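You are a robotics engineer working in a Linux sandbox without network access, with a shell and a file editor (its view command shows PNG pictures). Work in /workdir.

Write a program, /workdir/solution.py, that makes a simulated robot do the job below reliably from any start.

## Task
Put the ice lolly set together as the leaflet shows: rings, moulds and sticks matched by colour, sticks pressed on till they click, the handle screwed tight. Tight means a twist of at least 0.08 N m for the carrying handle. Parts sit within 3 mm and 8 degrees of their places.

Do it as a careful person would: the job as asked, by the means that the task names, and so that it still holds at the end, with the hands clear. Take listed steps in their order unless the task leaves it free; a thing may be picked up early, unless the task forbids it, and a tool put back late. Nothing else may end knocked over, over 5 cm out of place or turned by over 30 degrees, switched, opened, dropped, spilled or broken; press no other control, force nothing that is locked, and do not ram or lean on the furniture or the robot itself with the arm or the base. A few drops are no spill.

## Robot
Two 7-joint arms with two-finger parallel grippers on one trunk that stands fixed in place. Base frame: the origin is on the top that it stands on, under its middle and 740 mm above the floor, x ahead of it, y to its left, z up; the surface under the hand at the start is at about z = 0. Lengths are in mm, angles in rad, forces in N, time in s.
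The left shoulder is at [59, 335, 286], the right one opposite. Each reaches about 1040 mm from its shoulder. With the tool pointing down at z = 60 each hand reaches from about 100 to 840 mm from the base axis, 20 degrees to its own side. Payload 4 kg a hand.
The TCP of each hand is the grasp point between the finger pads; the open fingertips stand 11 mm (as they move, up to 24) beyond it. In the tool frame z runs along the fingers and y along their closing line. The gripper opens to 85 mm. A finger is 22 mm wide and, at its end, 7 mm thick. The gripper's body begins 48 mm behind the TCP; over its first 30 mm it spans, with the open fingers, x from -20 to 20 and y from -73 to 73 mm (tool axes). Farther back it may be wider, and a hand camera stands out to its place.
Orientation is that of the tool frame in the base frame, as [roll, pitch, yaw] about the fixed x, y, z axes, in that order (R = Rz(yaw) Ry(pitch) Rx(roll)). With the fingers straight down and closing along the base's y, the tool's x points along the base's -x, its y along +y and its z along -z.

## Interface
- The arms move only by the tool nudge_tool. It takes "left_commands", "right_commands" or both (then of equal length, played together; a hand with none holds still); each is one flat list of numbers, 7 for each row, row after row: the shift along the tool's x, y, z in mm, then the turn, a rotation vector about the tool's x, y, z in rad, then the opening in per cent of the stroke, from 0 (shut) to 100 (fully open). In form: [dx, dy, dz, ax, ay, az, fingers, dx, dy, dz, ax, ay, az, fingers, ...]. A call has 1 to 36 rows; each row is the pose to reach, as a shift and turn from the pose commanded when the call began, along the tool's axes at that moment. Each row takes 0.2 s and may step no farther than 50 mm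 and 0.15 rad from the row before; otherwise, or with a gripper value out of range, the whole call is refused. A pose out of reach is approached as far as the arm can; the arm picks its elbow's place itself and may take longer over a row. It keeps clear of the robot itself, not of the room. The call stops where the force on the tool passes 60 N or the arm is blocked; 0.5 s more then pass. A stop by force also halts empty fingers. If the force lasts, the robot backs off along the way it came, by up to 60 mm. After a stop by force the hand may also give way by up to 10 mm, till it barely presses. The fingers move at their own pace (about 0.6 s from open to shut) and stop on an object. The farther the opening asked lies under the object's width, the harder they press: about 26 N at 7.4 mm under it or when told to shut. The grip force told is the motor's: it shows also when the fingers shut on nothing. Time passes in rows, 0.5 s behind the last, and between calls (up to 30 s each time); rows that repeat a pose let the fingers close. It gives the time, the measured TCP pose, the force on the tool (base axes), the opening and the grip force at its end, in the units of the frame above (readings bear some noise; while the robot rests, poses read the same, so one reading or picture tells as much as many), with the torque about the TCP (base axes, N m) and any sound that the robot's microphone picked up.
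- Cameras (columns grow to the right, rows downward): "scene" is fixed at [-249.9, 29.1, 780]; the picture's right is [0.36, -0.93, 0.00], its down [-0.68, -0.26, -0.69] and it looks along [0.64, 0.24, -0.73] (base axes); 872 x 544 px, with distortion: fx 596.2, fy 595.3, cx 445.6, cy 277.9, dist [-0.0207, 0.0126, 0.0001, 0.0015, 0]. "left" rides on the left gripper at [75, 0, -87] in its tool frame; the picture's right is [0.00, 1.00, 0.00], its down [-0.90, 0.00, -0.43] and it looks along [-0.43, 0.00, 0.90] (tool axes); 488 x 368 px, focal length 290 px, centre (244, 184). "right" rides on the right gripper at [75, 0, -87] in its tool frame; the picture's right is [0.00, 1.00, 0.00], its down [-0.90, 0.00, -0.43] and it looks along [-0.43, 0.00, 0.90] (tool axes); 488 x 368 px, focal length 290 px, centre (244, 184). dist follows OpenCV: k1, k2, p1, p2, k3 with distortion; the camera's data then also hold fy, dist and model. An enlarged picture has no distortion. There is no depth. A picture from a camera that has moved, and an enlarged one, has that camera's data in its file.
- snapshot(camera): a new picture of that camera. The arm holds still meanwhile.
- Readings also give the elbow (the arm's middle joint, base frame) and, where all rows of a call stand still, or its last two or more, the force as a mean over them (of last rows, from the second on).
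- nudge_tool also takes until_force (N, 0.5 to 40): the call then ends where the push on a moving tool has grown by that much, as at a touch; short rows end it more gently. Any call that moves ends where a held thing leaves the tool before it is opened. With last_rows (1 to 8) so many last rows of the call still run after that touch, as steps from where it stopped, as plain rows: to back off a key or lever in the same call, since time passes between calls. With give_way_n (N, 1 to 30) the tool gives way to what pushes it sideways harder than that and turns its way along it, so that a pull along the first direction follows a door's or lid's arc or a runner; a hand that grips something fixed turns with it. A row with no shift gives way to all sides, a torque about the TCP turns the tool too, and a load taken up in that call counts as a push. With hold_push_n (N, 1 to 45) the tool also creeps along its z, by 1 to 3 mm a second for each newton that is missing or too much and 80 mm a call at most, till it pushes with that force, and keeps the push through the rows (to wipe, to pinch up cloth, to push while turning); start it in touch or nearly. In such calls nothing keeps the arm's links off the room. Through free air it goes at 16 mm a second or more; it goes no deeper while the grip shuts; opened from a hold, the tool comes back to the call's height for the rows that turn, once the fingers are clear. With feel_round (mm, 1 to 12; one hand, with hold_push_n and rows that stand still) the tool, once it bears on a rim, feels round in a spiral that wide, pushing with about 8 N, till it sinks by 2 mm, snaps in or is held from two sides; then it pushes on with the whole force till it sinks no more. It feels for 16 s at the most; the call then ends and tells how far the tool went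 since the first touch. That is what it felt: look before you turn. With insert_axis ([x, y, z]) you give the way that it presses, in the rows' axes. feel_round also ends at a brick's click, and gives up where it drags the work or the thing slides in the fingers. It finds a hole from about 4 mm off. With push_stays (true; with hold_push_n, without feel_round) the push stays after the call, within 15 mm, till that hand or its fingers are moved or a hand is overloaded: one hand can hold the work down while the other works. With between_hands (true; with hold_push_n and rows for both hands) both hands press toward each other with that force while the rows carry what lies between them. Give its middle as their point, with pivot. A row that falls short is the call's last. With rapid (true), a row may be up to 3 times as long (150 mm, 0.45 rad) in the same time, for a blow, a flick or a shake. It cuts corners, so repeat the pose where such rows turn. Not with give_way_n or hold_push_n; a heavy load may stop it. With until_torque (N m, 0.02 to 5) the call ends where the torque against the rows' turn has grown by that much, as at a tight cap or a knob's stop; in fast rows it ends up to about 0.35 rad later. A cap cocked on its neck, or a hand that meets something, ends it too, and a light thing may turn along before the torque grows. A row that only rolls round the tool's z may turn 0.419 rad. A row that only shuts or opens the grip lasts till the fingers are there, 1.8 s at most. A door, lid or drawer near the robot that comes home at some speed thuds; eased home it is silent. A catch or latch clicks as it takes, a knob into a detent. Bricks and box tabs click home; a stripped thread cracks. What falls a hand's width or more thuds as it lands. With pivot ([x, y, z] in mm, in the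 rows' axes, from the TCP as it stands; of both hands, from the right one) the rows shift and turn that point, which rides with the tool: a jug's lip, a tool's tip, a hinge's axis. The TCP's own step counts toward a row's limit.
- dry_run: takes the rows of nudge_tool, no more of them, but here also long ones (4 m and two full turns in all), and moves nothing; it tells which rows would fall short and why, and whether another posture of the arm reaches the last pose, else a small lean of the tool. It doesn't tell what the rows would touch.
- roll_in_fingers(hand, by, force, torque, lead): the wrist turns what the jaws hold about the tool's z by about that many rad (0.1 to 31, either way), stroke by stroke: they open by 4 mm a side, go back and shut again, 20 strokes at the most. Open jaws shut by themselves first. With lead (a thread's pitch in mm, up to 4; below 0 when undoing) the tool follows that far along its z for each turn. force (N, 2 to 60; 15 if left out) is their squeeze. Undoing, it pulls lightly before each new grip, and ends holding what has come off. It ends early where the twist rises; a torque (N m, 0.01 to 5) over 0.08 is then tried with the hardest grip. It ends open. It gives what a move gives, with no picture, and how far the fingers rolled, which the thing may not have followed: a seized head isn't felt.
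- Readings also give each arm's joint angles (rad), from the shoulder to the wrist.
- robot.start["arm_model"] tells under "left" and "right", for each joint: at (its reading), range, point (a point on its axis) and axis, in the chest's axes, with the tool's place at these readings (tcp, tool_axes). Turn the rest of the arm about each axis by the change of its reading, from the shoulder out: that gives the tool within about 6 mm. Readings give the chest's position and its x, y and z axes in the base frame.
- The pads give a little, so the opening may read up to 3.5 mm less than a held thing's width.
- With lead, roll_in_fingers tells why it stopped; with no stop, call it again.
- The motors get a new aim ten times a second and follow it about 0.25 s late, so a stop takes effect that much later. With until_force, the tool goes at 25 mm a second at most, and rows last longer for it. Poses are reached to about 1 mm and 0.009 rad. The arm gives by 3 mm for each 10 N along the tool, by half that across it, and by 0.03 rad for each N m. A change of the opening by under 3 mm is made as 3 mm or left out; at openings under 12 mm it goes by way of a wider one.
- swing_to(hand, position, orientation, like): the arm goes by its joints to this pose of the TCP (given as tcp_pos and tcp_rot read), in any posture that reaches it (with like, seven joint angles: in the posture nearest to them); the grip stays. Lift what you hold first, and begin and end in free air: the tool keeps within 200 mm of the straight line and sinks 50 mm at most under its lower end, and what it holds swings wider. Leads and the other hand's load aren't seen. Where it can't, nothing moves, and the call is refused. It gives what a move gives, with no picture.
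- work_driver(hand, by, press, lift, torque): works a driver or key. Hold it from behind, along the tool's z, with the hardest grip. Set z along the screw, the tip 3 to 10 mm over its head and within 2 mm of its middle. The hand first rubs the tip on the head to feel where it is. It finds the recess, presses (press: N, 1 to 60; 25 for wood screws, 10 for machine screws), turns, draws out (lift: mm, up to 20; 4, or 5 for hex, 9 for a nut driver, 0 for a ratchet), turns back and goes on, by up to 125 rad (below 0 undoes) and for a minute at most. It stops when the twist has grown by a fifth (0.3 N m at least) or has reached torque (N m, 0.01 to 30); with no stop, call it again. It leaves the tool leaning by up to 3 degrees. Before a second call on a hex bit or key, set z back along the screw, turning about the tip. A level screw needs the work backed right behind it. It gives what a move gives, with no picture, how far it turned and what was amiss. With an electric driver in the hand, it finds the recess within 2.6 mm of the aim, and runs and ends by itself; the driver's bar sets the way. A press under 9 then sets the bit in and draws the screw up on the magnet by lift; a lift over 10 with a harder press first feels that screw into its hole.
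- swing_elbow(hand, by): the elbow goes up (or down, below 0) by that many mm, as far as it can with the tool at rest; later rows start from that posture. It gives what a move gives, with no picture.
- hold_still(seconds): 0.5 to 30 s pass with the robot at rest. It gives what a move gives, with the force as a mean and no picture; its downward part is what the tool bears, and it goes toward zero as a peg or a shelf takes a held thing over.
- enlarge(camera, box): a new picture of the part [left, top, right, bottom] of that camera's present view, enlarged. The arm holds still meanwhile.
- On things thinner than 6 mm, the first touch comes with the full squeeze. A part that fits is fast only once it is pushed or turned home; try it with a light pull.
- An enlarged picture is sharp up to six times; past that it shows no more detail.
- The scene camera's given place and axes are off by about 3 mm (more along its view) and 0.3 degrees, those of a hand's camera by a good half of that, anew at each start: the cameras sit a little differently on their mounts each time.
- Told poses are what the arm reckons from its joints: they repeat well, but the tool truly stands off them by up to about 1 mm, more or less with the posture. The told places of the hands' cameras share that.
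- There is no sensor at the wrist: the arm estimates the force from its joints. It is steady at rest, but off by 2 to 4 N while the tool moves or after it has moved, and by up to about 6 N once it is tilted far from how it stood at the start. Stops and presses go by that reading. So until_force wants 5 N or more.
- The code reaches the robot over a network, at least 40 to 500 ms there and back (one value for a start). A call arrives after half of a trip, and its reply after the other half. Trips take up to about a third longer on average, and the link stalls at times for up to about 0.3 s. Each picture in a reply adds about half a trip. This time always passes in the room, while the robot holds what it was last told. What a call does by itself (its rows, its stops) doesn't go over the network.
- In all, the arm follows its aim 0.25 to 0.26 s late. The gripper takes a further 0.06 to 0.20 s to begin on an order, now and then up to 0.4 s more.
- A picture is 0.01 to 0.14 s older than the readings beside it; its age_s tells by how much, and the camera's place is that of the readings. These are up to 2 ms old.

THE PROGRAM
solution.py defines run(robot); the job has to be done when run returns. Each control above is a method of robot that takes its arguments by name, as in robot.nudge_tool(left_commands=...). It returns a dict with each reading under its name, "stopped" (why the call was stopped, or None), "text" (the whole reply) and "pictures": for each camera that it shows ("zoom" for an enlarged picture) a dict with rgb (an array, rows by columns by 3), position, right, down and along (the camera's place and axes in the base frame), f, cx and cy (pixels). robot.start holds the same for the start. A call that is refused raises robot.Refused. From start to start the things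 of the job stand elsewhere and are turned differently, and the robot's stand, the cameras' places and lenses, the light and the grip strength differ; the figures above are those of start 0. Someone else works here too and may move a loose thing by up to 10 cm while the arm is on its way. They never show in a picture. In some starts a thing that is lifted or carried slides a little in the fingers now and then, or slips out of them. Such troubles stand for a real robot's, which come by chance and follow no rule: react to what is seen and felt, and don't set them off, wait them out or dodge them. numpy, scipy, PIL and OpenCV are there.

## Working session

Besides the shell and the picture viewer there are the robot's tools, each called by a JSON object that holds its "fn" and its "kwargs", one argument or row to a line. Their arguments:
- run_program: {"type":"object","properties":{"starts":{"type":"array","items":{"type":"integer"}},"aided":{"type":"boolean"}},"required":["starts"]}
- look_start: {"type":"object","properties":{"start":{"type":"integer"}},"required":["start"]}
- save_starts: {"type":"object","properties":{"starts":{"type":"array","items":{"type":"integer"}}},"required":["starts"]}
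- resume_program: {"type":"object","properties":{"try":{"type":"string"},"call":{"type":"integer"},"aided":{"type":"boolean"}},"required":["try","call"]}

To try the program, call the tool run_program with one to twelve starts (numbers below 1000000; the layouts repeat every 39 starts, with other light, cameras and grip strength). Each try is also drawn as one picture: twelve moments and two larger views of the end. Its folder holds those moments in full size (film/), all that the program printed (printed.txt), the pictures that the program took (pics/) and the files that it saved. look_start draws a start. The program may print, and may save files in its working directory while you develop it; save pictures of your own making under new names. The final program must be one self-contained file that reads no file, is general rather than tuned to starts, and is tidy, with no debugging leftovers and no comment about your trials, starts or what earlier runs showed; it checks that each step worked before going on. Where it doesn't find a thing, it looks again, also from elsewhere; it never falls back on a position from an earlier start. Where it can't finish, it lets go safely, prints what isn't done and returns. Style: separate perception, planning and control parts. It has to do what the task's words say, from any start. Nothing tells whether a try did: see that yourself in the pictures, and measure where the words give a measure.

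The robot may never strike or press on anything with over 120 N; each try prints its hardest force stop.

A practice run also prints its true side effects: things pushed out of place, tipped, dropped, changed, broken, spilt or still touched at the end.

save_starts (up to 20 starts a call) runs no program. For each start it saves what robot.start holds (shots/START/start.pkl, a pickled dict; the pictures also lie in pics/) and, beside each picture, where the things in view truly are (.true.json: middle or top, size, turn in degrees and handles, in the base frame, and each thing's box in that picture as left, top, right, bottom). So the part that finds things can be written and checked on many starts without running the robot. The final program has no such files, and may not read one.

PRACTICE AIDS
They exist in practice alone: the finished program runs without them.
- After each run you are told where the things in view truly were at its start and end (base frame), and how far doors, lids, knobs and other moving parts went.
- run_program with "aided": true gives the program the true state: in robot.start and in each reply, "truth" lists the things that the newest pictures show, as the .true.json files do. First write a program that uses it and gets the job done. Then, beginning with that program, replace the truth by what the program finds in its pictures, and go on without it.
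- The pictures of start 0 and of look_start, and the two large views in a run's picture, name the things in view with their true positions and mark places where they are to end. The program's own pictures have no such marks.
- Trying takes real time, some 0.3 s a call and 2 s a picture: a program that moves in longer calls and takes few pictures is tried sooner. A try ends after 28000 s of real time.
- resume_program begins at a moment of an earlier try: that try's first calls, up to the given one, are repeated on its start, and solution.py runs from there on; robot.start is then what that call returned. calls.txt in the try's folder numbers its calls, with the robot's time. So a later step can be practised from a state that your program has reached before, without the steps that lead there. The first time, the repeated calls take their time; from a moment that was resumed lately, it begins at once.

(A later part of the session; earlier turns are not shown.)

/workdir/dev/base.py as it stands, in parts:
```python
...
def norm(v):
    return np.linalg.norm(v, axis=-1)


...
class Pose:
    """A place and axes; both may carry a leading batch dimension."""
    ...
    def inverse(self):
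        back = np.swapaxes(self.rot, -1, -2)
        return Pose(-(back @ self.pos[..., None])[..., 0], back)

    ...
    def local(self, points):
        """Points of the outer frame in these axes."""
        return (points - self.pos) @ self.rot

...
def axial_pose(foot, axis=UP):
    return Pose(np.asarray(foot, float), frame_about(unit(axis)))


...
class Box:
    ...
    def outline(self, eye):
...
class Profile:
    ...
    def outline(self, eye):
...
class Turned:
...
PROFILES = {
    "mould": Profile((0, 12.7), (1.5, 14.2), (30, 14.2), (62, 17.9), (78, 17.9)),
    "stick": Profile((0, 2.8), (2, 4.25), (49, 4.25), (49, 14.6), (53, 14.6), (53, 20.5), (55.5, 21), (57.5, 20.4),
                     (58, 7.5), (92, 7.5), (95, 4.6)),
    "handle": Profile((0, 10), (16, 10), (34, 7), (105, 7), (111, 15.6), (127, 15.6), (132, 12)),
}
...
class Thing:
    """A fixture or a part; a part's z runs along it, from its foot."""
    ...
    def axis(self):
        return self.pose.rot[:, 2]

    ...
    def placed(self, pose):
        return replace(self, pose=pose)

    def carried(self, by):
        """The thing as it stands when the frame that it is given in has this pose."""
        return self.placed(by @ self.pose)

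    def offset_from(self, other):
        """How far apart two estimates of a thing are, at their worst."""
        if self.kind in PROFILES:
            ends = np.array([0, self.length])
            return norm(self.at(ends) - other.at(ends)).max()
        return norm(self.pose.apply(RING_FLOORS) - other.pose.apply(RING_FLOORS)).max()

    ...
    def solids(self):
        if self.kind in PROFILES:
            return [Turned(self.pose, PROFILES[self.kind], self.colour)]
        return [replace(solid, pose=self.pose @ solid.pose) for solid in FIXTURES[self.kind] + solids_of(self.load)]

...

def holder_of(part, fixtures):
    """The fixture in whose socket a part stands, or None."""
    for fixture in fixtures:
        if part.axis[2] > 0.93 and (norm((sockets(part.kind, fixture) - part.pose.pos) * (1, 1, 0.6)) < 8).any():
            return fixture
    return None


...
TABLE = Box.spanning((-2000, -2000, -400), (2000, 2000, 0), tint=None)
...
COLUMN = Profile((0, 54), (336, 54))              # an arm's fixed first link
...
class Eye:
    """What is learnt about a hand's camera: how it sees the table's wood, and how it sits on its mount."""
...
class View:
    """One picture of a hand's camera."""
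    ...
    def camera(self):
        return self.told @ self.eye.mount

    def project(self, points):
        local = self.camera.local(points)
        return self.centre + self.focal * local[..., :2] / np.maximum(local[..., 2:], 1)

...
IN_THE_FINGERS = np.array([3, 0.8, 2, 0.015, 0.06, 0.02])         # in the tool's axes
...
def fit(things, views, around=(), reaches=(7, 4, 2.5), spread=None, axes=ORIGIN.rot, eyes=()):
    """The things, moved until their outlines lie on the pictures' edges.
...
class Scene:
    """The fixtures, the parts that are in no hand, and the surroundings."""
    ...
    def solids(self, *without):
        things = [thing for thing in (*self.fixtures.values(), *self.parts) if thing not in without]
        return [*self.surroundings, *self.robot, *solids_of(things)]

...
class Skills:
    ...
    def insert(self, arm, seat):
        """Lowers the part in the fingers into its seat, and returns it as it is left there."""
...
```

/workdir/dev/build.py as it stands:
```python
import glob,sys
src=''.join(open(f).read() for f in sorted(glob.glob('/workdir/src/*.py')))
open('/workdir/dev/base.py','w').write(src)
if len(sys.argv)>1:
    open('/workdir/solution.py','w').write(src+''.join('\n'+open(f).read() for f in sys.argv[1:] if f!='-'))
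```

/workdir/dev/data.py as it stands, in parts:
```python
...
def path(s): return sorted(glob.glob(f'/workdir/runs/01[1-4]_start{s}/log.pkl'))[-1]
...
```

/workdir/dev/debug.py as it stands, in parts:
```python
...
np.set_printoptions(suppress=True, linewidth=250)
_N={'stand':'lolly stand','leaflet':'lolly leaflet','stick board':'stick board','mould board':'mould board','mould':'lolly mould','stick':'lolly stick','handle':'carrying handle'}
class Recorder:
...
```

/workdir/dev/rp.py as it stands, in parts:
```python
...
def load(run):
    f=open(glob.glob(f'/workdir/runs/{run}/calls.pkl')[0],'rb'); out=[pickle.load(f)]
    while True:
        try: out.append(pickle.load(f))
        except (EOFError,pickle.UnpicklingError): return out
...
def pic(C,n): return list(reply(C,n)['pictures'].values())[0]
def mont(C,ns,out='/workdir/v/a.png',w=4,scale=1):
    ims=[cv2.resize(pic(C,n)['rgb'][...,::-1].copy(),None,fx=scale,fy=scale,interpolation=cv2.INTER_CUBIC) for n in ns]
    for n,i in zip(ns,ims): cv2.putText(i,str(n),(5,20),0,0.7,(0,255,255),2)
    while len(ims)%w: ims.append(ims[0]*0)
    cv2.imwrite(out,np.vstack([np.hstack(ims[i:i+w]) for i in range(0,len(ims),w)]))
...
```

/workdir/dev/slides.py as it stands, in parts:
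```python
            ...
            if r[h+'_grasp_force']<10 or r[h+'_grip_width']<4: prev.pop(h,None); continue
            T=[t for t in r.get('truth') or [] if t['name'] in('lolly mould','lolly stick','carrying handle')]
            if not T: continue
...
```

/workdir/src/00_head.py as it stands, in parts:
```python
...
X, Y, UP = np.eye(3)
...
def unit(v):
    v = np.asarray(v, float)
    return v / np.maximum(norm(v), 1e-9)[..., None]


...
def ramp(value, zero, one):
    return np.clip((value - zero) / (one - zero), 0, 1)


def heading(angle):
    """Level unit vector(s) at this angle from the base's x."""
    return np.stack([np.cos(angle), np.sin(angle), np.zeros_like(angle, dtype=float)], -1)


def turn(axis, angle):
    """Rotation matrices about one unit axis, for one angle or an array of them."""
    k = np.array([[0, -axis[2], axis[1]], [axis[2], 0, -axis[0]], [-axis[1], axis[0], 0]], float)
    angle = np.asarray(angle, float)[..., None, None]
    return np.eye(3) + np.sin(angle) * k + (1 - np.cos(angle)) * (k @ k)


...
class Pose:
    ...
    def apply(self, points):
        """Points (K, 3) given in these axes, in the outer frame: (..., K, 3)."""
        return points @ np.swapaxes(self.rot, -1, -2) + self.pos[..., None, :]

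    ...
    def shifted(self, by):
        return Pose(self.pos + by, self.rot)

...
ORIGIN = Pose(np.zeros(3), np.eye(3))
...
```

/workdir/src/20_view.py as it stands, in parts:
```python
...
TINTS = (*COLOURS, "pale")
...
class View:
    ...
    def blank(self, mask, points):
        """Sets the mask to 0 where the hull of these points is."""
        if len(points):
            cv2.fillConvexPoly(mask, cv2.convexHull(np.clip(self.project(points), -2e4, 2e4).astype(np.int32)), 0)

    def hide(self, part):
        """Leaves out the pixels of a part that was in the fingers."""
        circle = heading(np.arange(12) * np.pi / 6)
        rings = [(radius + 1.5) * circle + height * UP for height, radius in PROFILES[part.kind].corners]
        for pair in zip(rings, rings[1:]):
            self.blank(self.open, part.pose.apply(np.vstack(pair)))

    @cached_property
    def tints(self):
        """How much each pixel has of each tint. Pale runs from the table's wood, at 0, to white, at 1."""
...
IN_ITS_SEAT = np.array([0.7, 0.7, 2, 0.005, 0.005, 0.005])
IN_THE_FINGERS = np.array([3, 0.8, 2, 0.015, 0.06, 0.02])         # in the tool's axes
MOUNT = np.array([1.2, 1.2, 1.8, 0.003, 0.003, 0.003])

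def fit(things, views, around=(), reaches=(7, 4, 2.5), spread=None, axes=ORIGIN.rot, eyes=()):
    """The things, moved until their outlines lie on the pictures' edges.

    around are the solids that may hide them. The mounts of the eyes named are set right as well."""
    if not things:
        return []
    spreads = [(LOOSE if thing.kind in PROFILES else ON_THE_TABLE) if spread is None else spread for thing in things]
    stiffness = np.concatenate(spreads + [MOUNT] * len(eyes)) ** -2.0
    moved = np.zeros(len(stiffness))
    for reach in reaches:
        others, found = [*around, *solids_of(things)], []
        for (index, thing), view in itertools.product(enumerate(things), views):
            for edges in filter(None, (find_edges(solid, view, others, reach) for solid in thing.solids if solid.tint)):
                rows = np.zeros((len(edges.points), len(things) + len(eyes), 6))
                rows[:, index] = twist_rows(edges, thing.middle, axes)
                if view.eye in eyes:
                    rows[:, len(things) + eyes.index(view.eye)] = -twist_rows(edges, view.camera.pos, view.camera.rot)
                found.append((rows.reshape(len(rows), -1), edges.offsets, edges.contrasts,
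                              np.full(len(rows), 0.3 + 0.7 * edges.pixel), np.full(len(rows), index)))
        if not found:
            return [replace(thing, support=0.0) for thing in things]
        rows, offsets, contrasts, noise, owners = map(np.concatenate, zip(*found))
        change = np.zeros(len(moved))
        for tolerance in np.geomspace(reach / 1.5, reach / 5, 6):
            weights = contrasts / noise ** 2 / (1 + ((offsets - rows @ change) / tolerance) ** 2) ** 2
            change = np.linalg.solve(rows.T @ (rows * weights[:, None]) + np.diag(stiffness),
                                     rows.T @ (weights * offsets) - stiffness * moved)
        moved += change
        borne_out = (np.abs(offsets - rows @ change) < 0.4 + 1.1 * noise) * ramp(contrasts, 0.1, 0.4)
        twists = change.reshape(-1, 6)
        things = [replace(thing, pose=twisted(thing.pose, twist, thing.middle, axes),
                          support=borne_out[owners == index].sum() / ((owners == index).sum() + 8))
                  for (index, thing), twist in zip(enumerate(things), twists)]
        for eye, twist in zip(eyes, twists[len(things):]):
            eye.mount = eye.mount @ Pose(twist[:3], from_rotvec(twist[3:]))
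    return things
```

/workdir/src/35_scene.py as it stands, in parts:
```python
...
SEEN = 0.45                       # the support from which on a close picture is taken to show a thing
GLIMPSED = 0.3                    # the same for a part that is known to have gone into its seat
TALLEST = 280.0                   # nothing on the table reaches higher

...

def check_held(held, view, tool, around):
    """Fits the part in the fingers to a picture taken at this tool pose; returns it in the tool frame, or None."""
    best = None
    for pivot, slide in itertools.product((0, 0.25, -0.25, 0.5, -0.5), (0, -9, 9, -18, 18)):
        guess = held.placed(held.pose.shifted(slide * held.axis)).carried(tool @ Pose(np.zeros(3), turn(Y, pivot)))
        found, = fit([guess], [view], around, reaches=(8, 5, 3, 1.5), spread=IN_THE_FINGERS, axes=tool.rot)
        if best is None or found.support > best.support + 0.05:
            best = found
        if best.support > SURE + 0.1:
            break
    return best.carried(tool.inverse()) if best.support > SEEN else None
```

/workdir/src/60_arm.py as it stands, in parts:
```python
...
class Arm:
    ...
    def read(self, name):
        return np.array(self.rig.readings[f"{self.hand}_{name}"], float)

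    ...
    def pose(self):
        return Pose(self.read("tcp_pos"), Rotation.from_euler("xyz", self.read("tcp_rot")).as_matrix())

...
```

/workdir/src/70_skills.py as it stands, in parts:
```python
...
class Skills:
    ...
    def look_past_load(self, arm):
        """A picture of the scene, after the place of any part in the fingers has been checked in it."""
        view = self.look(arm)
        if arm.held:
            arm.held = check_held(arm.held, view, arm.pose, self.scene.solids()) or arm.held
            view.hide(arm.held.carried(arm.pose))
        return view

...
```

```bash
cd /workdir && cat > dev/sets.py <<'E'
import pickle,cv2,numpy as np,base as B
from base import *
cv2.setNumThreads(1); np.set_printoptions(suppress=True,linewidth=200)
N={'stand':'lolly stand','mould':'lolly mould','stick':'lolly stick','handle':'carrying handle'}
def thing(t): return Thing(t[0],t[1],Pose(t[2],t[3]))
def entries(runs,what): return [e for r in runs for e in pickle.load(open(f'/workdir/sets/{r}.pkl','rb')) if e['what']==what]
def view(rec):
    eye=Eye(); eye.wood=rec['wood']; eye.mount=Pose(*rec['mount'])
    return View({**rec['pic'],'rgb':cv2.imdecode(rec['pic']['rgb'],1)},eye,Pose(*rec['tool']),rec['width'])
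def scene(e):
    s=Scene([Turned(axial_pose((59,y,0)),COLUMN,None) for y in (335,-335)]); s.surroundings=[TABLE]
    s.fixtures={f[0]:thing(f) for f in e['scene']['fixtures']}; s.parts=[thing(p) for p in e['scene']['parts']]; return s
def true_held(e):
    rec=e['views'][0]; tool=Pose(*rec['tool']); h=thing(e['thing'])
    T=[t for t in rec['truth'] or [] if t['name']==N[h.kind] and norm(t['centre']-tool.pos)<85]
    if not T: return None
    t=min(T,key=lambda t:norm(t['centre']-h.carried(tool).middle)); c=tool.local(np.array(t['centre'],float))
    a=np.radians(np.arange(0,360,0.25)); ax=np.stack([np.sin(a),0*a,np.cos(a)],-1)
    grip=np.array([0,0,10.])-c
    miss=norm(np.cross(ax,grip))
    cost=np.abs(np.degrees(np.arccos(np.clip((ax@tool.rot.T)[:,2],-1,1)))-t.get('tilt',0))+0.3*np.maximum(miss-12,0)+0.02*np.degrees(np.arccos(np.clip(ax@h.axis,-1,1)))
    k=ax[cost.argmin()]; return h.placed(axial_pose(c-h.length/2*k,k))
def draw(v,things,cols=((0,255,255),(255,0,255),(255,255,0)),scale=1.5,label=''):
    im=cv2.resize(v.rgb[...,::-1].astype(np.uint8),None,fx=scale,fy=scale,interpolation=cv2.INTER_CUBIC)
    for t,c in zip(things,cols):
        for s in (t.solids if t else []):
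            if s.tint:
                for p in (v.project(s.outline(v.camera.pos)[0])+0.5)*scale:
                    if np.abs(p).max()<5000: cv2.circle(im,tuple(int(x) for x in p),1,c,-1)
    cv2.putText(im,label,(5,20),0,0.6,(0,255,255),2); return im
def save(ims,w=3,out='/workdir/v/a.png'):
    while len(ims)%w: ims.append(ims[0]*0)
    cv2.imwrite(out,np.vstack([np.hstack(ims[i:i+w]) for i in range(0,len(ims),w)]))
E
cat > dev/t20.py <<'E'
import sys; sys.path.insert(0,'dev')
from sets import *
for e in entries(sys.argv[1:],'held'):
    T=true_held(e); rec=e['views'][0]
    if T is None: continue
    v=view(rec); tool=Pose(*rec['tool']); sc=scene(e); h=thing(e['thing']); r=e['result'] and thing(e['result'])
    f,=fit([T.carried(tool)],[v],sc.solids(),reaches=(5,3,1.5),spread=IN_THE_FINGERS,axes=tool.rot); fl=f.carried(tool.inverse())
    sl=np.degrees(np.arctan2(T.axis[0],-T.axis[2]))
    if r is None or r.offset_from(T)>3.5 or h.offset_from(T)>6:
        print(rec['run'][4:],rec['n'],h.kind,e['caller'][:6],f'slant {sl:.0f} prior {h.offset_from(T):.1f} result {r.offset_from(T) if r else -1:.1f} fromtruth {fl.offset_from(T):.1f} sup {f.support:.2f}',(fl.middle-T.middle).round(1))
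E
sleep 60; cat /tmp/bash_jobs.1000/d22827bcac9b/stdout | tail -2; export OMP_NUM_THREADS=1; python3 dev/t20.py 017_start11 017_start12 017_start2
```

```text
017_start5 89
017_start2 118
start11 111 mould check_ slant -2 prior 1.2 result 5.3 fromtruth 1.7 sup 0.73 [-1.   0.2  1.1]
start11 114 mould check_ slant -8 prior 6.6 result 6.0 fromtruth 5.6 sup 0.88 [-0.8 -0.5  1.1]
start11 223 stick check_ slant -0 prior 2.0 result 3.9 fromtruth 3.8 sup 0.75 [-2.1 -0.3  1. ]
start11 246 stick check_ slant 5 prior 2.9 result 10.7 fromtruth 2.1 sup 0.67 [-0.5  0.4 -0.7]
start11 249 stick check_ slant -0 prior 7.4 result 6.2 fromtruth 1.8 sup 0.68 [-1.6 -0.3  0.6]
start11 345 handle check_ slant 61 prior 2.7 result 65.4 fromtruth 2.8 sup 0.43 [ 1.9 -0.1  0.2]
start11 352 handle check_ slant 60 prior 63.8 result 6.4 fromtruth 1.7 sup 0.76 [ 1.2 -0.7 -0.3]
start11 358 handle check_ slant 60 prior 6.0 result 37.2 fromtruth 2.8 sup 0.43 [ 2.2 -0.8  0.5]
start11 362 handle check_ slant 60 prior 36.4 result 36.5 fromtruth 1.8 sup 0.53 [ 1.3 -0.3 -0. ]
start12 185 stick take slant -3 prior 3.0 result 4.9 fromtruth 4.5 sup 0.80 [-0.6 -0.1  0.4]
start12 205 stick take slant 104 prior 1.9 result 16.7 fromtruth 2.1 sup 0.76 [-1.  -0.7  1.1]
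start12 208 stick check_ slant 105 prior 17.9 result 16.6 fromtruth 2.7 sup 0.80 [-1.5 -0.2  0.8]
start12 273 stick check_ slant -75 prior 1.4 result 4.6 fromtruth 3.4 sup 0.91 [-2.2 -0.7  0.9]
start12 514 stick check_ slant -71 prior 6.8 result 7.7 fromtruth 6.6 sup 0.89 [-0.7  0.   0.2]
start2 199 stick take slant -14 prior 1.9 result 4.5 fromtruth 4.3 sup 0.88 [-2.2 -1.4  2.2]
start2 388 handle take slant 105 prior 1.1 result 22.9 fromtruth 2.6 sup 0.55 [-0.1  0.3  0.4]
start2 393 handle check_ slant 106 prior 24.2 result 3.7 fromtruth 2.7 sup 0.86 [-0.   0.1  1. ]
```

```bash
cd /workdir && cat > dev/t21.py <<'E'
import sys; sys.path.insert(0,'dev')
from sets import *
ims=[]
want={('017_start11',246),('017_start11',345),('017_start12',205),('017_start2',388),('017_start11',111)}
for e in entries(['017_start11','017_start12','017_start2','017_start5'],'held'):
    rec=e['views'][0]
    if (rec['run'],rec['n']) in want or (rec['run']=='017_start5' and len(ims)==5 and e['result'] and thing(e['result']).offset_from(thing(e['thing']))>15):
        T=true_held(e); v=view(rec); tool=Pose(*rec['tool'])
        im=draw(v,[T.carried(tool),thing(e['result']).carried(tool)],scale=2)[200:,200:780]; cv2.putText(im,f"{rec['run']} {rec['n']}",(5,20),0,0.6,(0,255,255),2); ims.append(im)
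save(ims)
E
python3 dev/t21.py
```

```text
(no output)
```

View /workdir/v/a.png

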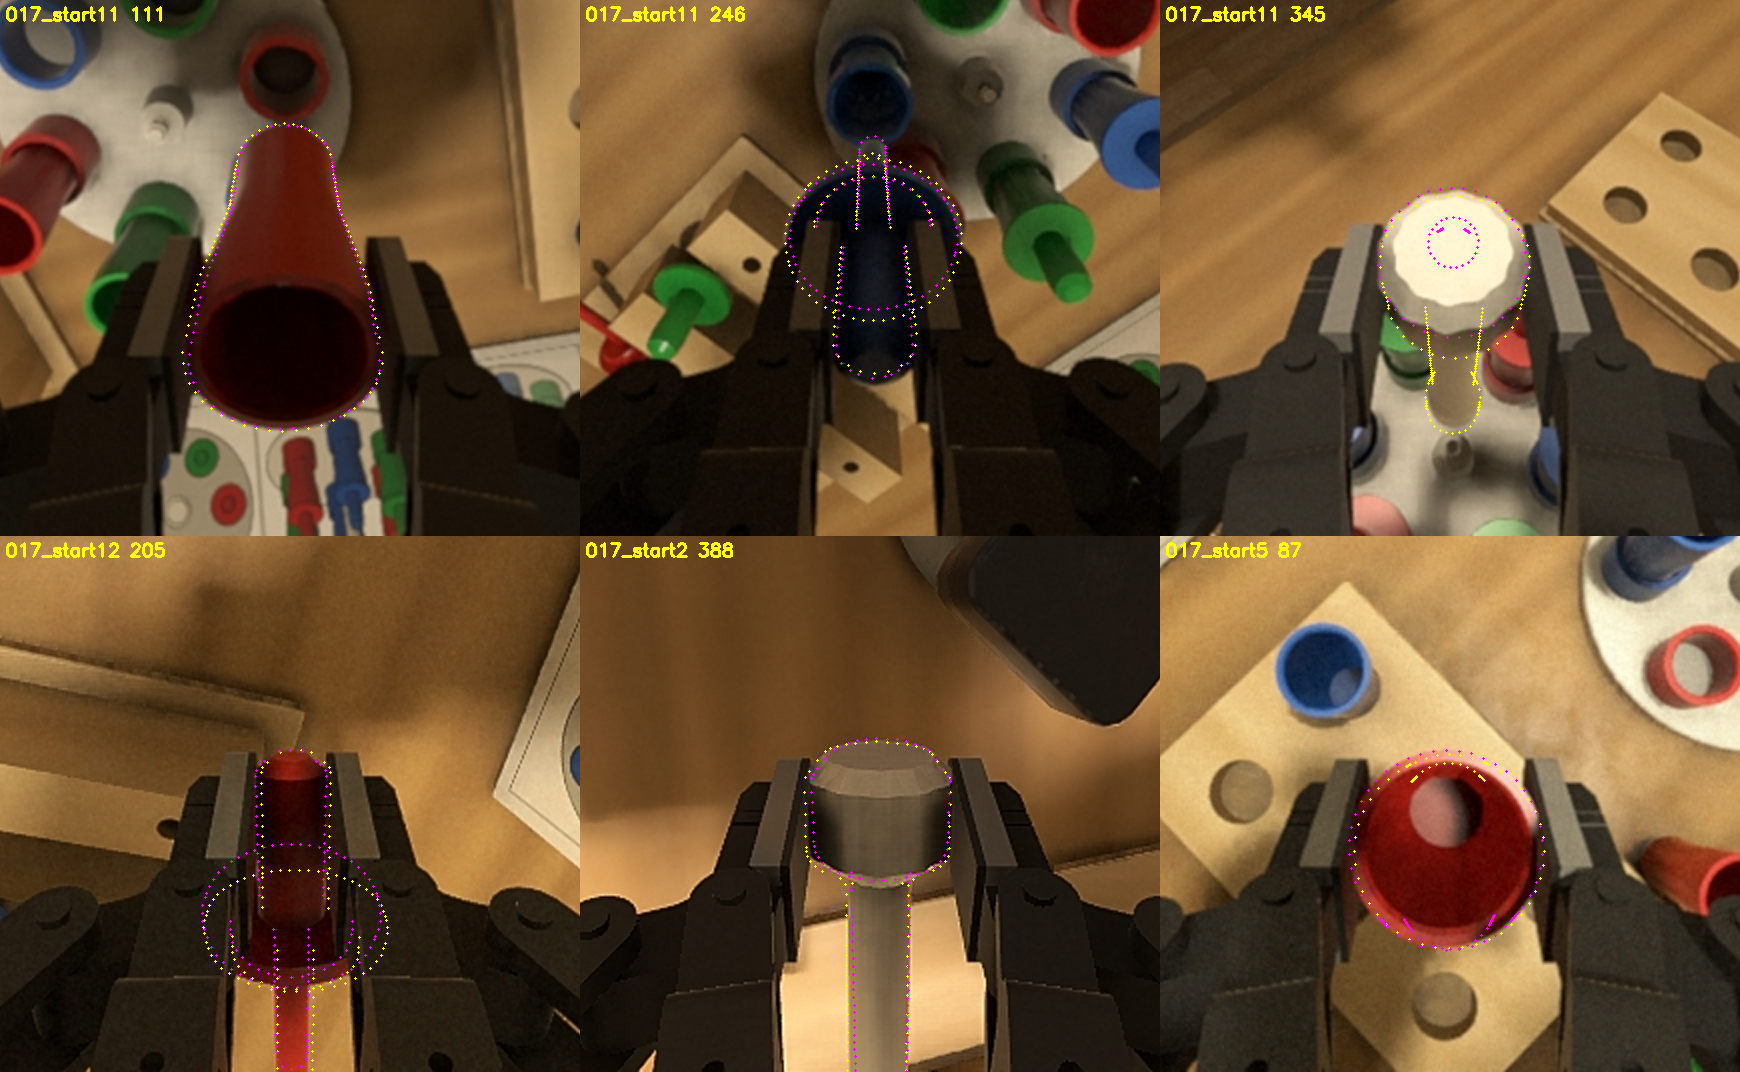

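```bash
cd /workdir && python3 - <<'E'
def sub(f,a,b):
    s=open(f).read(); assert a in s,(f,a); open(f,'w').write(s.replace(a,b,1))
sub('src/20_view.py','''    def hide(self, part):
        """Leaves out the pixels of a part that was in the fingers."""
        circle = heading(np.arange(12) * np.pi / 6)
        rings = [(radius + 1.5) * circle + height * UP for height, radius in PROFILES[part.kind].corners]
        for pair in zip(rings, rings[1:]):
            self.blank(self.open, part.pose.apply(np.vstack(pair)))
''','''    def beside(self, solids, margin=0.0):
        """The pixels that these turned solids don't cover."""
        mask, circle = np.ones_like(self.open), heading(np.arange(24) * np.pi / 12)
        for solid in solids:
            rings = [solid.pose.apply((radius + margin) * circle + height * UP) for height, radius in solid.profile.corners]
            for points in map(np.vstack, zip(rings, rings[1:])):
                self.blank(mask, points[self.camera.local(points)[:, 2] > 20])
        return mask
''')
sub('src/20_view.py','''    stiffness = np.concatenate(spreads + [MOUNT] * len(eyes)) ** -2.0
''','''    stiffness = np.concatenate([*spreads, *[MOUNT] * len(eyes), np.full(len(things), SWELL)]) ** -2.0
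''')
sub('src/20_view.py','''        change = np.zeros(len(moved))
''','''        rows = np.hstack([rows, np.eye(len(things))[owners]])
        change, moved[-len(things):] = np.zeros(len(moved)), 0
''')
sub('src/20_view.py','''twists = change.reshape(-1, 6)''','''twists = change[:-len(things)].reshape(-1, 6)''')
sub('src/20_view.py','''MOUNT = np''','''SWELL = 0.3                       # how much fatter or thinner than it is a thing may look
MOUNT = np''')
sub('src/70_skills.py','view.hide(arm.held.carried(arm.pose))','view.open *= view.beside(arm.held.carried(arm.pose).solids, margin=1.5)')
E
python3 dev/build.py; cat > dev/t22.py <<'E'
import sys; sys.path.insert(0,'dev')
from sets import *
R=['017_start11','017_start12','017_start2','017_start5']
data=[]
for e in entries(R,'held'):
    T=true_held(e); rec=e['views'][0]
    if T is None or e['caller']!='take': continue
    data.append((T,view(rec),Pose(*rec['tool']),scene(e).solids(),thing(e['thing'])))
def rep(name,E):
    E=np.array(E); print(name,'foot lateral rms %.2f p90 %.2f max %.1f | axial rms %.2f'%(np.sqrt((E[:,0]**2).mean()),np.percentile(E[:,0],90),E[:,0].max(),np.sqrt((E[:,1]**2).mean())))
def err(f,T):
    d=f.pose.pos-T.pose.pos; a=d@T.axis; return norm(d-a*T.axis),a
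print(len(data)); rep('prior',[err(h,T) for T,v,t,s,h in data])
for sw in (0.01,0.1,0.3):
  B.SWELL=sw
  for sp in ([3,0.8,2,0.015,0.06,0.02],[1,0.8,1,0.015,0.02,0.02],[0.3,0.8,0.3,0.015,0.006,0.02],[0.15,0.8,0.15,0.015,0.003,0.02]):
    rep(f'{sw} {sp}',[err(fit([h.carried(t)],[v],s,reaches=(4,2.5,1.5),spread=np.array(sp),axes=t.rot)[0].carried(t.inverse()),T) for T,v,t,s,h in data])
E
export OMP_NUM_THREADS=1; python3 dev/t22.py
```

```text
52
prior foot lateral rms 1.63 p90 2.46 max 3.9 | axial rms 0.71
0.01 [3, 0.8, 2, 0.015, 0.06, 0.02] foot lateral rms 1.56 p90 2.22 max 4.8 | axial rms 1.06
0.01 [1, 0.8, 1, 0.015, 0.02, 0.02] foot lateral rms 1.33 p90 2.00 max 2.6 | axial rms 0.74
0.01 [0.3, 0.8, 0.3, 0.015, 0.006, 0.02] foot lateral rms 1.57 p90 2.18 max 3.8 | axial rms 0.70
0.01 [0.15, 0.8, 0.15, 0.015, 0.003, 0.02] foot lateral rms 1.64 p90 2.42 max 4.0 | axial rms 0.70
0.1 [3, 0.8, 2, 0.015, 0.06, 0.02] foot lateral rms 1.53 p90 2.12 max 4.7 | axial rms 1.01
0.1 [1, 0.8, 1, 0.015, 0.02, 0.02] foot lateral rms 1.33 p90 2.02 max 2.6 | axial rms 0.72
0.1 [0.3, 0.8, 0.3, 0.015, 0.006, 0.02] foot lateral rms 1.58 p90 2.16 max 3.8 | axial rms 0.69
0.1 [0.15, 0.8, 0.15, 0.015, 0.003, 0.02] foot lateral rms 1.64 p90 2.37 max 3.9 | axial rms 0.70
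0.3 [3, 0.8, 2, 0.015, 0.06, 0.02] foot lateral rms 1.45 p90 2.04 max 4.6 | axial rms 0.80
0.3 [1, 0.8, 1, 0.015, 0.02, 0.02] foot lateral rms 1.31 p90 2.06 max 2.3 | axial rms 0.67
0.3 [0.3, 0.8, 0.3, 0.015, 0.006, 0.02] foot lateral rms 1.58 p90 2.13 max 3.9 | axial rms 0.69
0.3 [0.15, 0.8, 0.15, 0.015, 0.003, 0.02] foot lateral rms 1.64 p90 2.34 max 3.9 | axial rms 0.70
```

```bash
cd /workdir && python3 - <<'E'
def sub(f,a,b):
    s=open(f).read(); assert a in s,(f,a); open(f,'w').write(s.replace(a,b,1))
s=open('src/35_scene.py').read(); s=s[:s.index('def check_held')]
s+='''def check_held(held, view, tool, around):
    """The part in the fingers, in the tool frame, as a picture taken at this tool pose has it.

    One picture leaves much open, so the part is taken to sit as before unless another place explains clearly more."""
    def fitted(change, reaches, spread):
        return fit([held.carried(tool @ change)], [view], around, reaches, spread, tool.rot)[0]

    kept = fitted(ORIGIN, (4, 2.5, 1.5), IN_THE_FINGERS)
    if kept.support > 0.85:
        return kept.carried(tool.inverse())
    alike = [solid for solid in around if solid.tint == held.colour and isinstance(solid, Turned)]
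    pixel = norm(tool.pos - view.camera.pos) / view.focal
    evidence = (2 * ramp(view.tints[..., TINTS.index(held.colour)], 0.1, 0.5) - 1) * view.open * view.beside(alike, 1)

    def merit(part):
        """The area of the part's tint that it covers, less that of other tints, less a toll for having moved."""
        return (evidence * (1 - view.beside(part.solids))).sum() * pixel ** 2 - SLIDE_TOLL * part.offset_from(kept)

    down, grip = unit(tool.rot[2] * (-1, 0, -1)), np.array([0, 0, 12.0])
    changes = [Pose(grip - turn(Y, pivot) @ grip + slide, turn(Y, pivot)) for pivot in (0, 0.25, -0.25, 0.5, -0.5)
               for slide in (0 * X, 9 * down, 18 * down, 9 * held.axis, -9 * held.axis)]
    moved = [part for change in changes if (part := fitted(change, (8, 5, 3, 1.5), SLID_IN_THE_FINGERS)).support > SEEN]
    best = max([kept, *moved], key=lambda part: merit(part) - SLIDE_AREA * (part is not kept))
    return best.carried(tool.inverse())
'''
open('src/35_scene.py','w').write(s)
sub('src/35_scene.py','TALLEST =','SLIDE_AREA, SLIDE_TOLL = 30.0, 2.0                # mm² that show a slide in the fingers, and for each mm of it\nTALLEST =')
sub('src/20_view.py','''IN_THE_FINGERS = np.array([3, 0.8, 2, 0.015, 0.06, 0.02])         # in the tool's axes''','''IN_THE_FINGERS = np.array([1, 0.8, 1, 0.015, 0.02, 0.02])         # these two in the tool's axes
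SLID_IN_THE_FINGERS = np.array([3, 0.8, 3, 0.015, 0.06, 0.02])''')
sub('src/70_skills.py',"self.scene.solids()) or arm.held","self.scene.solids())")
E
python3 dev/build.py; cat > dev/t23.py <<'E'
import sys; sys.path.insert(0,'dev')
from sets import *
import collections
rng=np.random.default_rng(0); res=collections.defaultdict(list)
for e in entries(sys.argv[1:],'held'):
    T=true_held(e); rec=e['views'][0]
    if T is None or e['caller']=='survey': continue
    if rec['run']=='017_start5' and rec['n']>110 and rng.random()<0.8: continue
    v=view(rec); tool=Pose(*rec['tool']); so=scene(e).solids(); down=unit(tool.rot[2]*(-1,0,-1)); g=np.array([0,0,12.])
    T0=fit([T.carried(tool)],[v],so,(4,2.5,1.5),IN_THE_FINGERS,tool.rot)[0].carried(tool.inverse())
    p=rng.choice([-1,1])*rng.uniform(0.15,0.4)
    for name,ch in (('none',Pose(rng.normal(0,0.7,3),turn(Y,rng.normal(0,0.015)))),('slide',ORIGIN.shifted(-rng.uniform(6,13)*down)),('pivot',Pose(g-turn(Y,p)@g,turn(Y,p)))):
        r=check_held(T.carried(ch),v,tool,so); d=r.pose.pos-T.pose.pos; a=d@T.axis; lat=norm(d-a*T.axis)
        sl=np.degrees(np.arctan2(T.axis[0],-T.axis[2]))
        res[name,T.kind,'endon' if 10<sl<70 else 'side'].append((lat,abs(a)))
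        if name=='none' and lat>3.5: print('FALSE',rec['run'],rec['n'],T.kind,round(sl),round(lat,1))
for k in sorted(res):
    E=np.array(res[k]); print(*k,len(E),'lat med %.1f >3:%d >6:%d | ax med %.1f >4:%d'%(np.median(E[:,0]),(E[:,0]>3).sum(),(E[:,0]>6).sum(),np.median(E[:,1]),(E[:,1]>4).sum()))
E
export OMP_NUM_THREADS=1; time python3 dev/t23.py 017_start11 017_start12 017_start2 017_start5
```

```text
FALSE 017_start11 114 mould -8 6.0
FALSE 017_start12 514 stick -71 7.0
FALSE 017_start2 313 stick 75 3.6
none handle endon 5 lat med 1.4 >3:0 >6:0 | ax med 0.9 >4:0
none handle side 6 lat med 1.0 >3:0 >6:0 | ax med 0.3 >4:0
none mould endon 11 lat med 1.1 >3:0 >6:0 | ax med 0.7 >4:0
none mould side 44 lat med 0.8 >3:1 >6:1 | ax med 0.3 >4:0
none stick endon 4 lat med 0.7 >3:0 >6:0 | ax med 0.4 >4:0
none stick side 51 lat med 1.0 >3:3 >6:1 | ax med 0.5 >4:0
pivot handle endon 5 lat med 35.9 >3:5 >6:5 | ax med 6.5 >4:4
pivot handle side 6 lat med 22.0 >3:4 >6:4 | ax med 3.8 >4:3
pivot mould endon 11 lat med 15.5 >3:11 >6:9 | ax med 2.6 >4:5
pivot mould side 44 lat med 1.2 >3:3 >6:1 | ax med 1.1 >4:1
pivot stick endon 4 lat med 12.2 >3:4 >6:3 | ax med 5.9 >4:2
pivot stick side 51 lat med 2.1 >3:19 >6:12 | ax med 1.2 >4:7
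slide handle endon 5 lat med 31.3 >3:3 >6:3 | ax med 5.9 >4:4
slide handle side 6 lat med 5.2 >3:4 >6:3 | ax med 1.2 >4:0
slide mould endon 11 lat med 1.0 >3:2 >6:1 | ax med 5.6 >4:7
slide mould side 44 lat med 1.2 >3:1 >6:0 | ax med 1.1 >4:4
slide stick endon 4 lat med 0.3 >3:0 >6:0 | ax med 9.0 >4:3
slide stick side 51 lat med 1.4 >3:10 >6:3 | ax med 1.1 >4:3
real	5m18.178s
user	5m2.384s
sys	0m0.403s
```

```bash
cd /workdir && python3 - <<'E'
import sys; sys.path.insert(0,'dev')
import rp,numpy as np
C=rp.load('017_start12')
for rng,h,nm in ((range(324,332),'right','lolly stick'),(range(533,539),'left','carrying handle'),(range(581,591),'left','carrying handle')):
  for n in rng:
    r=C[n][2]
    if not isinstance(r,str) and r.get('truth') and r.get('t'):
        p=np.array(r[h+'_tcp_pos']); T=[t for t in r['truth'] if t['name']==nm]
        t=min(T,key=lambda t:np.linalg.norm(t['centre']-p)) if T else None
        print(n,C[n][0][:5],r.get('t'),p,r[h+'_grip_width'],r[h+'_grasp_force'],t and (t['centre'],t.get('tilt')))
rp.mont(C,[323,329,532,585,273,219],w=3,scale=0.9)
E
```

```text
325 nudge 794.0 [358.   41.7  28.9] 35.7 0.1 ([330.0, 58.0, 23.0], 111)
326 nudge 795.6 [358.1  42.   29.5] 16.5 43.5 ([330.0, 58.0, 23.0], 110)
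327 nudge 798.6 [358.2  42.3  84.1] 16.5 44.0 ([330.0, 58.0, 77.0], 110)
328 nudge 800.1 [357.5  42.3 139.5] 16.8 0.1 ([337.0, 54.0, 74.0], 34)
330 swing 802.2 [357.5  42.2 139. ] 0.0 35.4 ([270.0, 172.0, 59.0], 0)
331 swing 807.5 [ 203.5 -164.9  438.2] 0.0 35.1 ([270.0, 172.0, 59.0], 0)
534 nudge 1323.1 [166.   74.5  32.7] 35.1 0.0 ([168.0, 89.0, 17.0], 91)
535 nudge 1324.6 [166.1  74.5  32.8] 15.9 43.8 ([168.0, 89.0, 17.0], 91)
536 nudge 1327.8 [166.6  74.5  87.7] 15.9 44.1 ([167.0, 89.0, 69.0], 136)
537 nudge 1329.4 [166.6  74.5 142.5] 0.0 32.8 ([184.0, 144.0, 31.0], 96)
538 swing 1334.7 [347.5 238.4 256.4] 0.0 33.3 ([157.0, 157.0, 17.0], 91)
581 nudge 1461.5 [132.6 109.5  33.1] 51.6 0.1 ([157.0, 157.0, 17.0], 91)
582 nudge 1463.3 [132.8 109.3  33.4] 32.1 43.8 ([157.0, 157.0, 17.0], 91)
583 nudge 1466.6 [132.2 108.5  88.7] 31.5 43.7 ([157.0, 157.0, 72.0], 91)
584 nudge 1468.1 [132.7 109.  143.8] 31.5 44.1 ([157.0, 157.0, 128.0], 91)
586 swing 1472.9 [278.5 147.7 197.3] 31.5 44.0 ([320.0, 177.0, 173.0], 83)
587 swing 1476.5 [380.9 282.  261.3] 31.5 44.1 ([432.0, 288.0, 238.0], 83)
588 swing 1480.2 [408.2 469.9 204. ] 31.5 44.2 ([458.0, 453.0, 184.0], 87)
589 swing 1483.4 [343.3 630.3 153.3] 0.0 33.8 ([376.0, 609.0, 13.0], 87)
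590 swing 1495.0 [311.3 475.  380. ] 0.0 34.2 ([375.0, 609.0, 13.0], 87)
```

View /workdir/v/a.png

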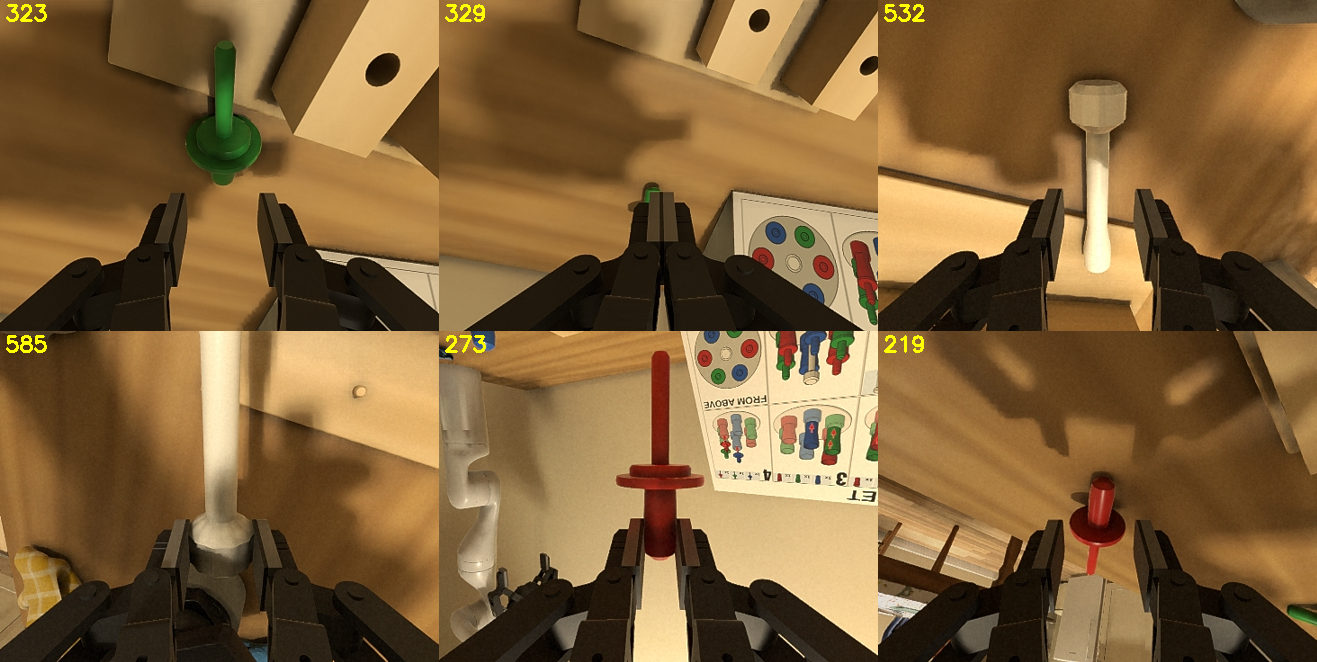

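```bash
cd /workdir && grep -E '#49[0-3] ' runs/017_start2/log.txt | cut -c1-110; sed -n '486,493p' runs/017_start2/calls.txt; cp solution.py dev/last_solution.py; cat > solution.py <<'E'
import numpy as np
def run(robot):
    def show(tag,r):
        T={t['name']:t['yaw'] for t in r.get('truth') or [] if t['name'] in('carrying handle','lolly stand')}
        print(tag,'yaw',round(np.degrees(r['left_tcp_rot'][2]),1),'z',r['left_tcp_pos'][2],'M',r['left_moment'][2],'F',r['left_contact_force'],list(T.values()),r.get('heard') or '',(r['stopped'] or '')[:40])
    robot.snapshot(camera='left')
    show('push',robot.nudge_tool(left_commands=[0]*7*5,hold_push_n=15,push_stays=True))
    for i in range(24):
        a=0.1
        show(i,robot.nudge_tool(left_commands=[0,0,0,0,0,a/2,0]+[0,0,0,0,0,a,0]*4,hold_push_n=15,push_stays=True))
E
```

```text
   #490 1043s nudge l [350.0, 385.0, 151.3] F [-0.4, 0.7, -0.9] Mz -0.09 w 51.1
   #491 1044s nudge l [348.9, 383.2, 158.1] F [-0.7, 0.2, -1.1] Mz -0.02 w 51.1
   #492 1046s nudge l [349.3, 383.5, 158.1] F [-0.8, 0.1, -0.9] Mz -0.03 w 31.2
   #493 1048s nudge l [349.3, 383.0, 157.5] F [-1.5, -1.5, -0.1] Mz -0.33 w 31.6 {'hold_push_n': 15.0, 'until_
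486 1040.3 s nudge_tool
487 1043.4 s nudge_tool
488 1044.2 s nudge_tool
489 1046.0 s nudge_tool
490 1048.1 s nudge_tool
491 1049.2 s nudge_tool
492 1050.4 s nudge_tool
493 1051.3 s nudge_tool
```

```bash
cd /workdir && ls && wc -l src/* && cat solution.py
```

```text
dev
pics
runs
sets
shots
solution.py
src
start0
v
   128 src/00_head.py
   321 src/10_shapes.py
   202 src/20_view.py
   261 src/30_find.py
   151 src/35_scene.py
    99 src/40_kin.py
   103 src/50_route.py
   116 src/52_holds.py
   226 src/54_plan.py
   120 src/60_arm.py
   291 src/70_skills.py
    94 src/80_job.py
  2112 total
import numpy as np
def run(robot):
    def show(tag,r):
        T={t['name']:t['yaw'] for t in r.get('truth') or [] if t['name'] in('carrying handle','lolly stand')}
        print(tag,'yaw',round(np.degrees(r['left_tcp_rot'][2]),1),'z',r['left_tcp_pos'][2],'M',r['left_moment'][2],'F',r['left_contact_force'],list(T.values()),r.get('heard') or '',(r['stopped'] or '')[:40])
    robot.snapshot(camera='left')
    show('push',robot.nudge_tool(left_commands=[0]*7*5,hold_push_n=15,push_stays=True))
    for i in range(24):
        a=0.1
        show(i,robot.nudge_tool(left_commands=[0,0,0,0,0,a/2,0]+[0,0,0,0,0,a,0]*4,hold_push_n=15,push_stays=True))
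```

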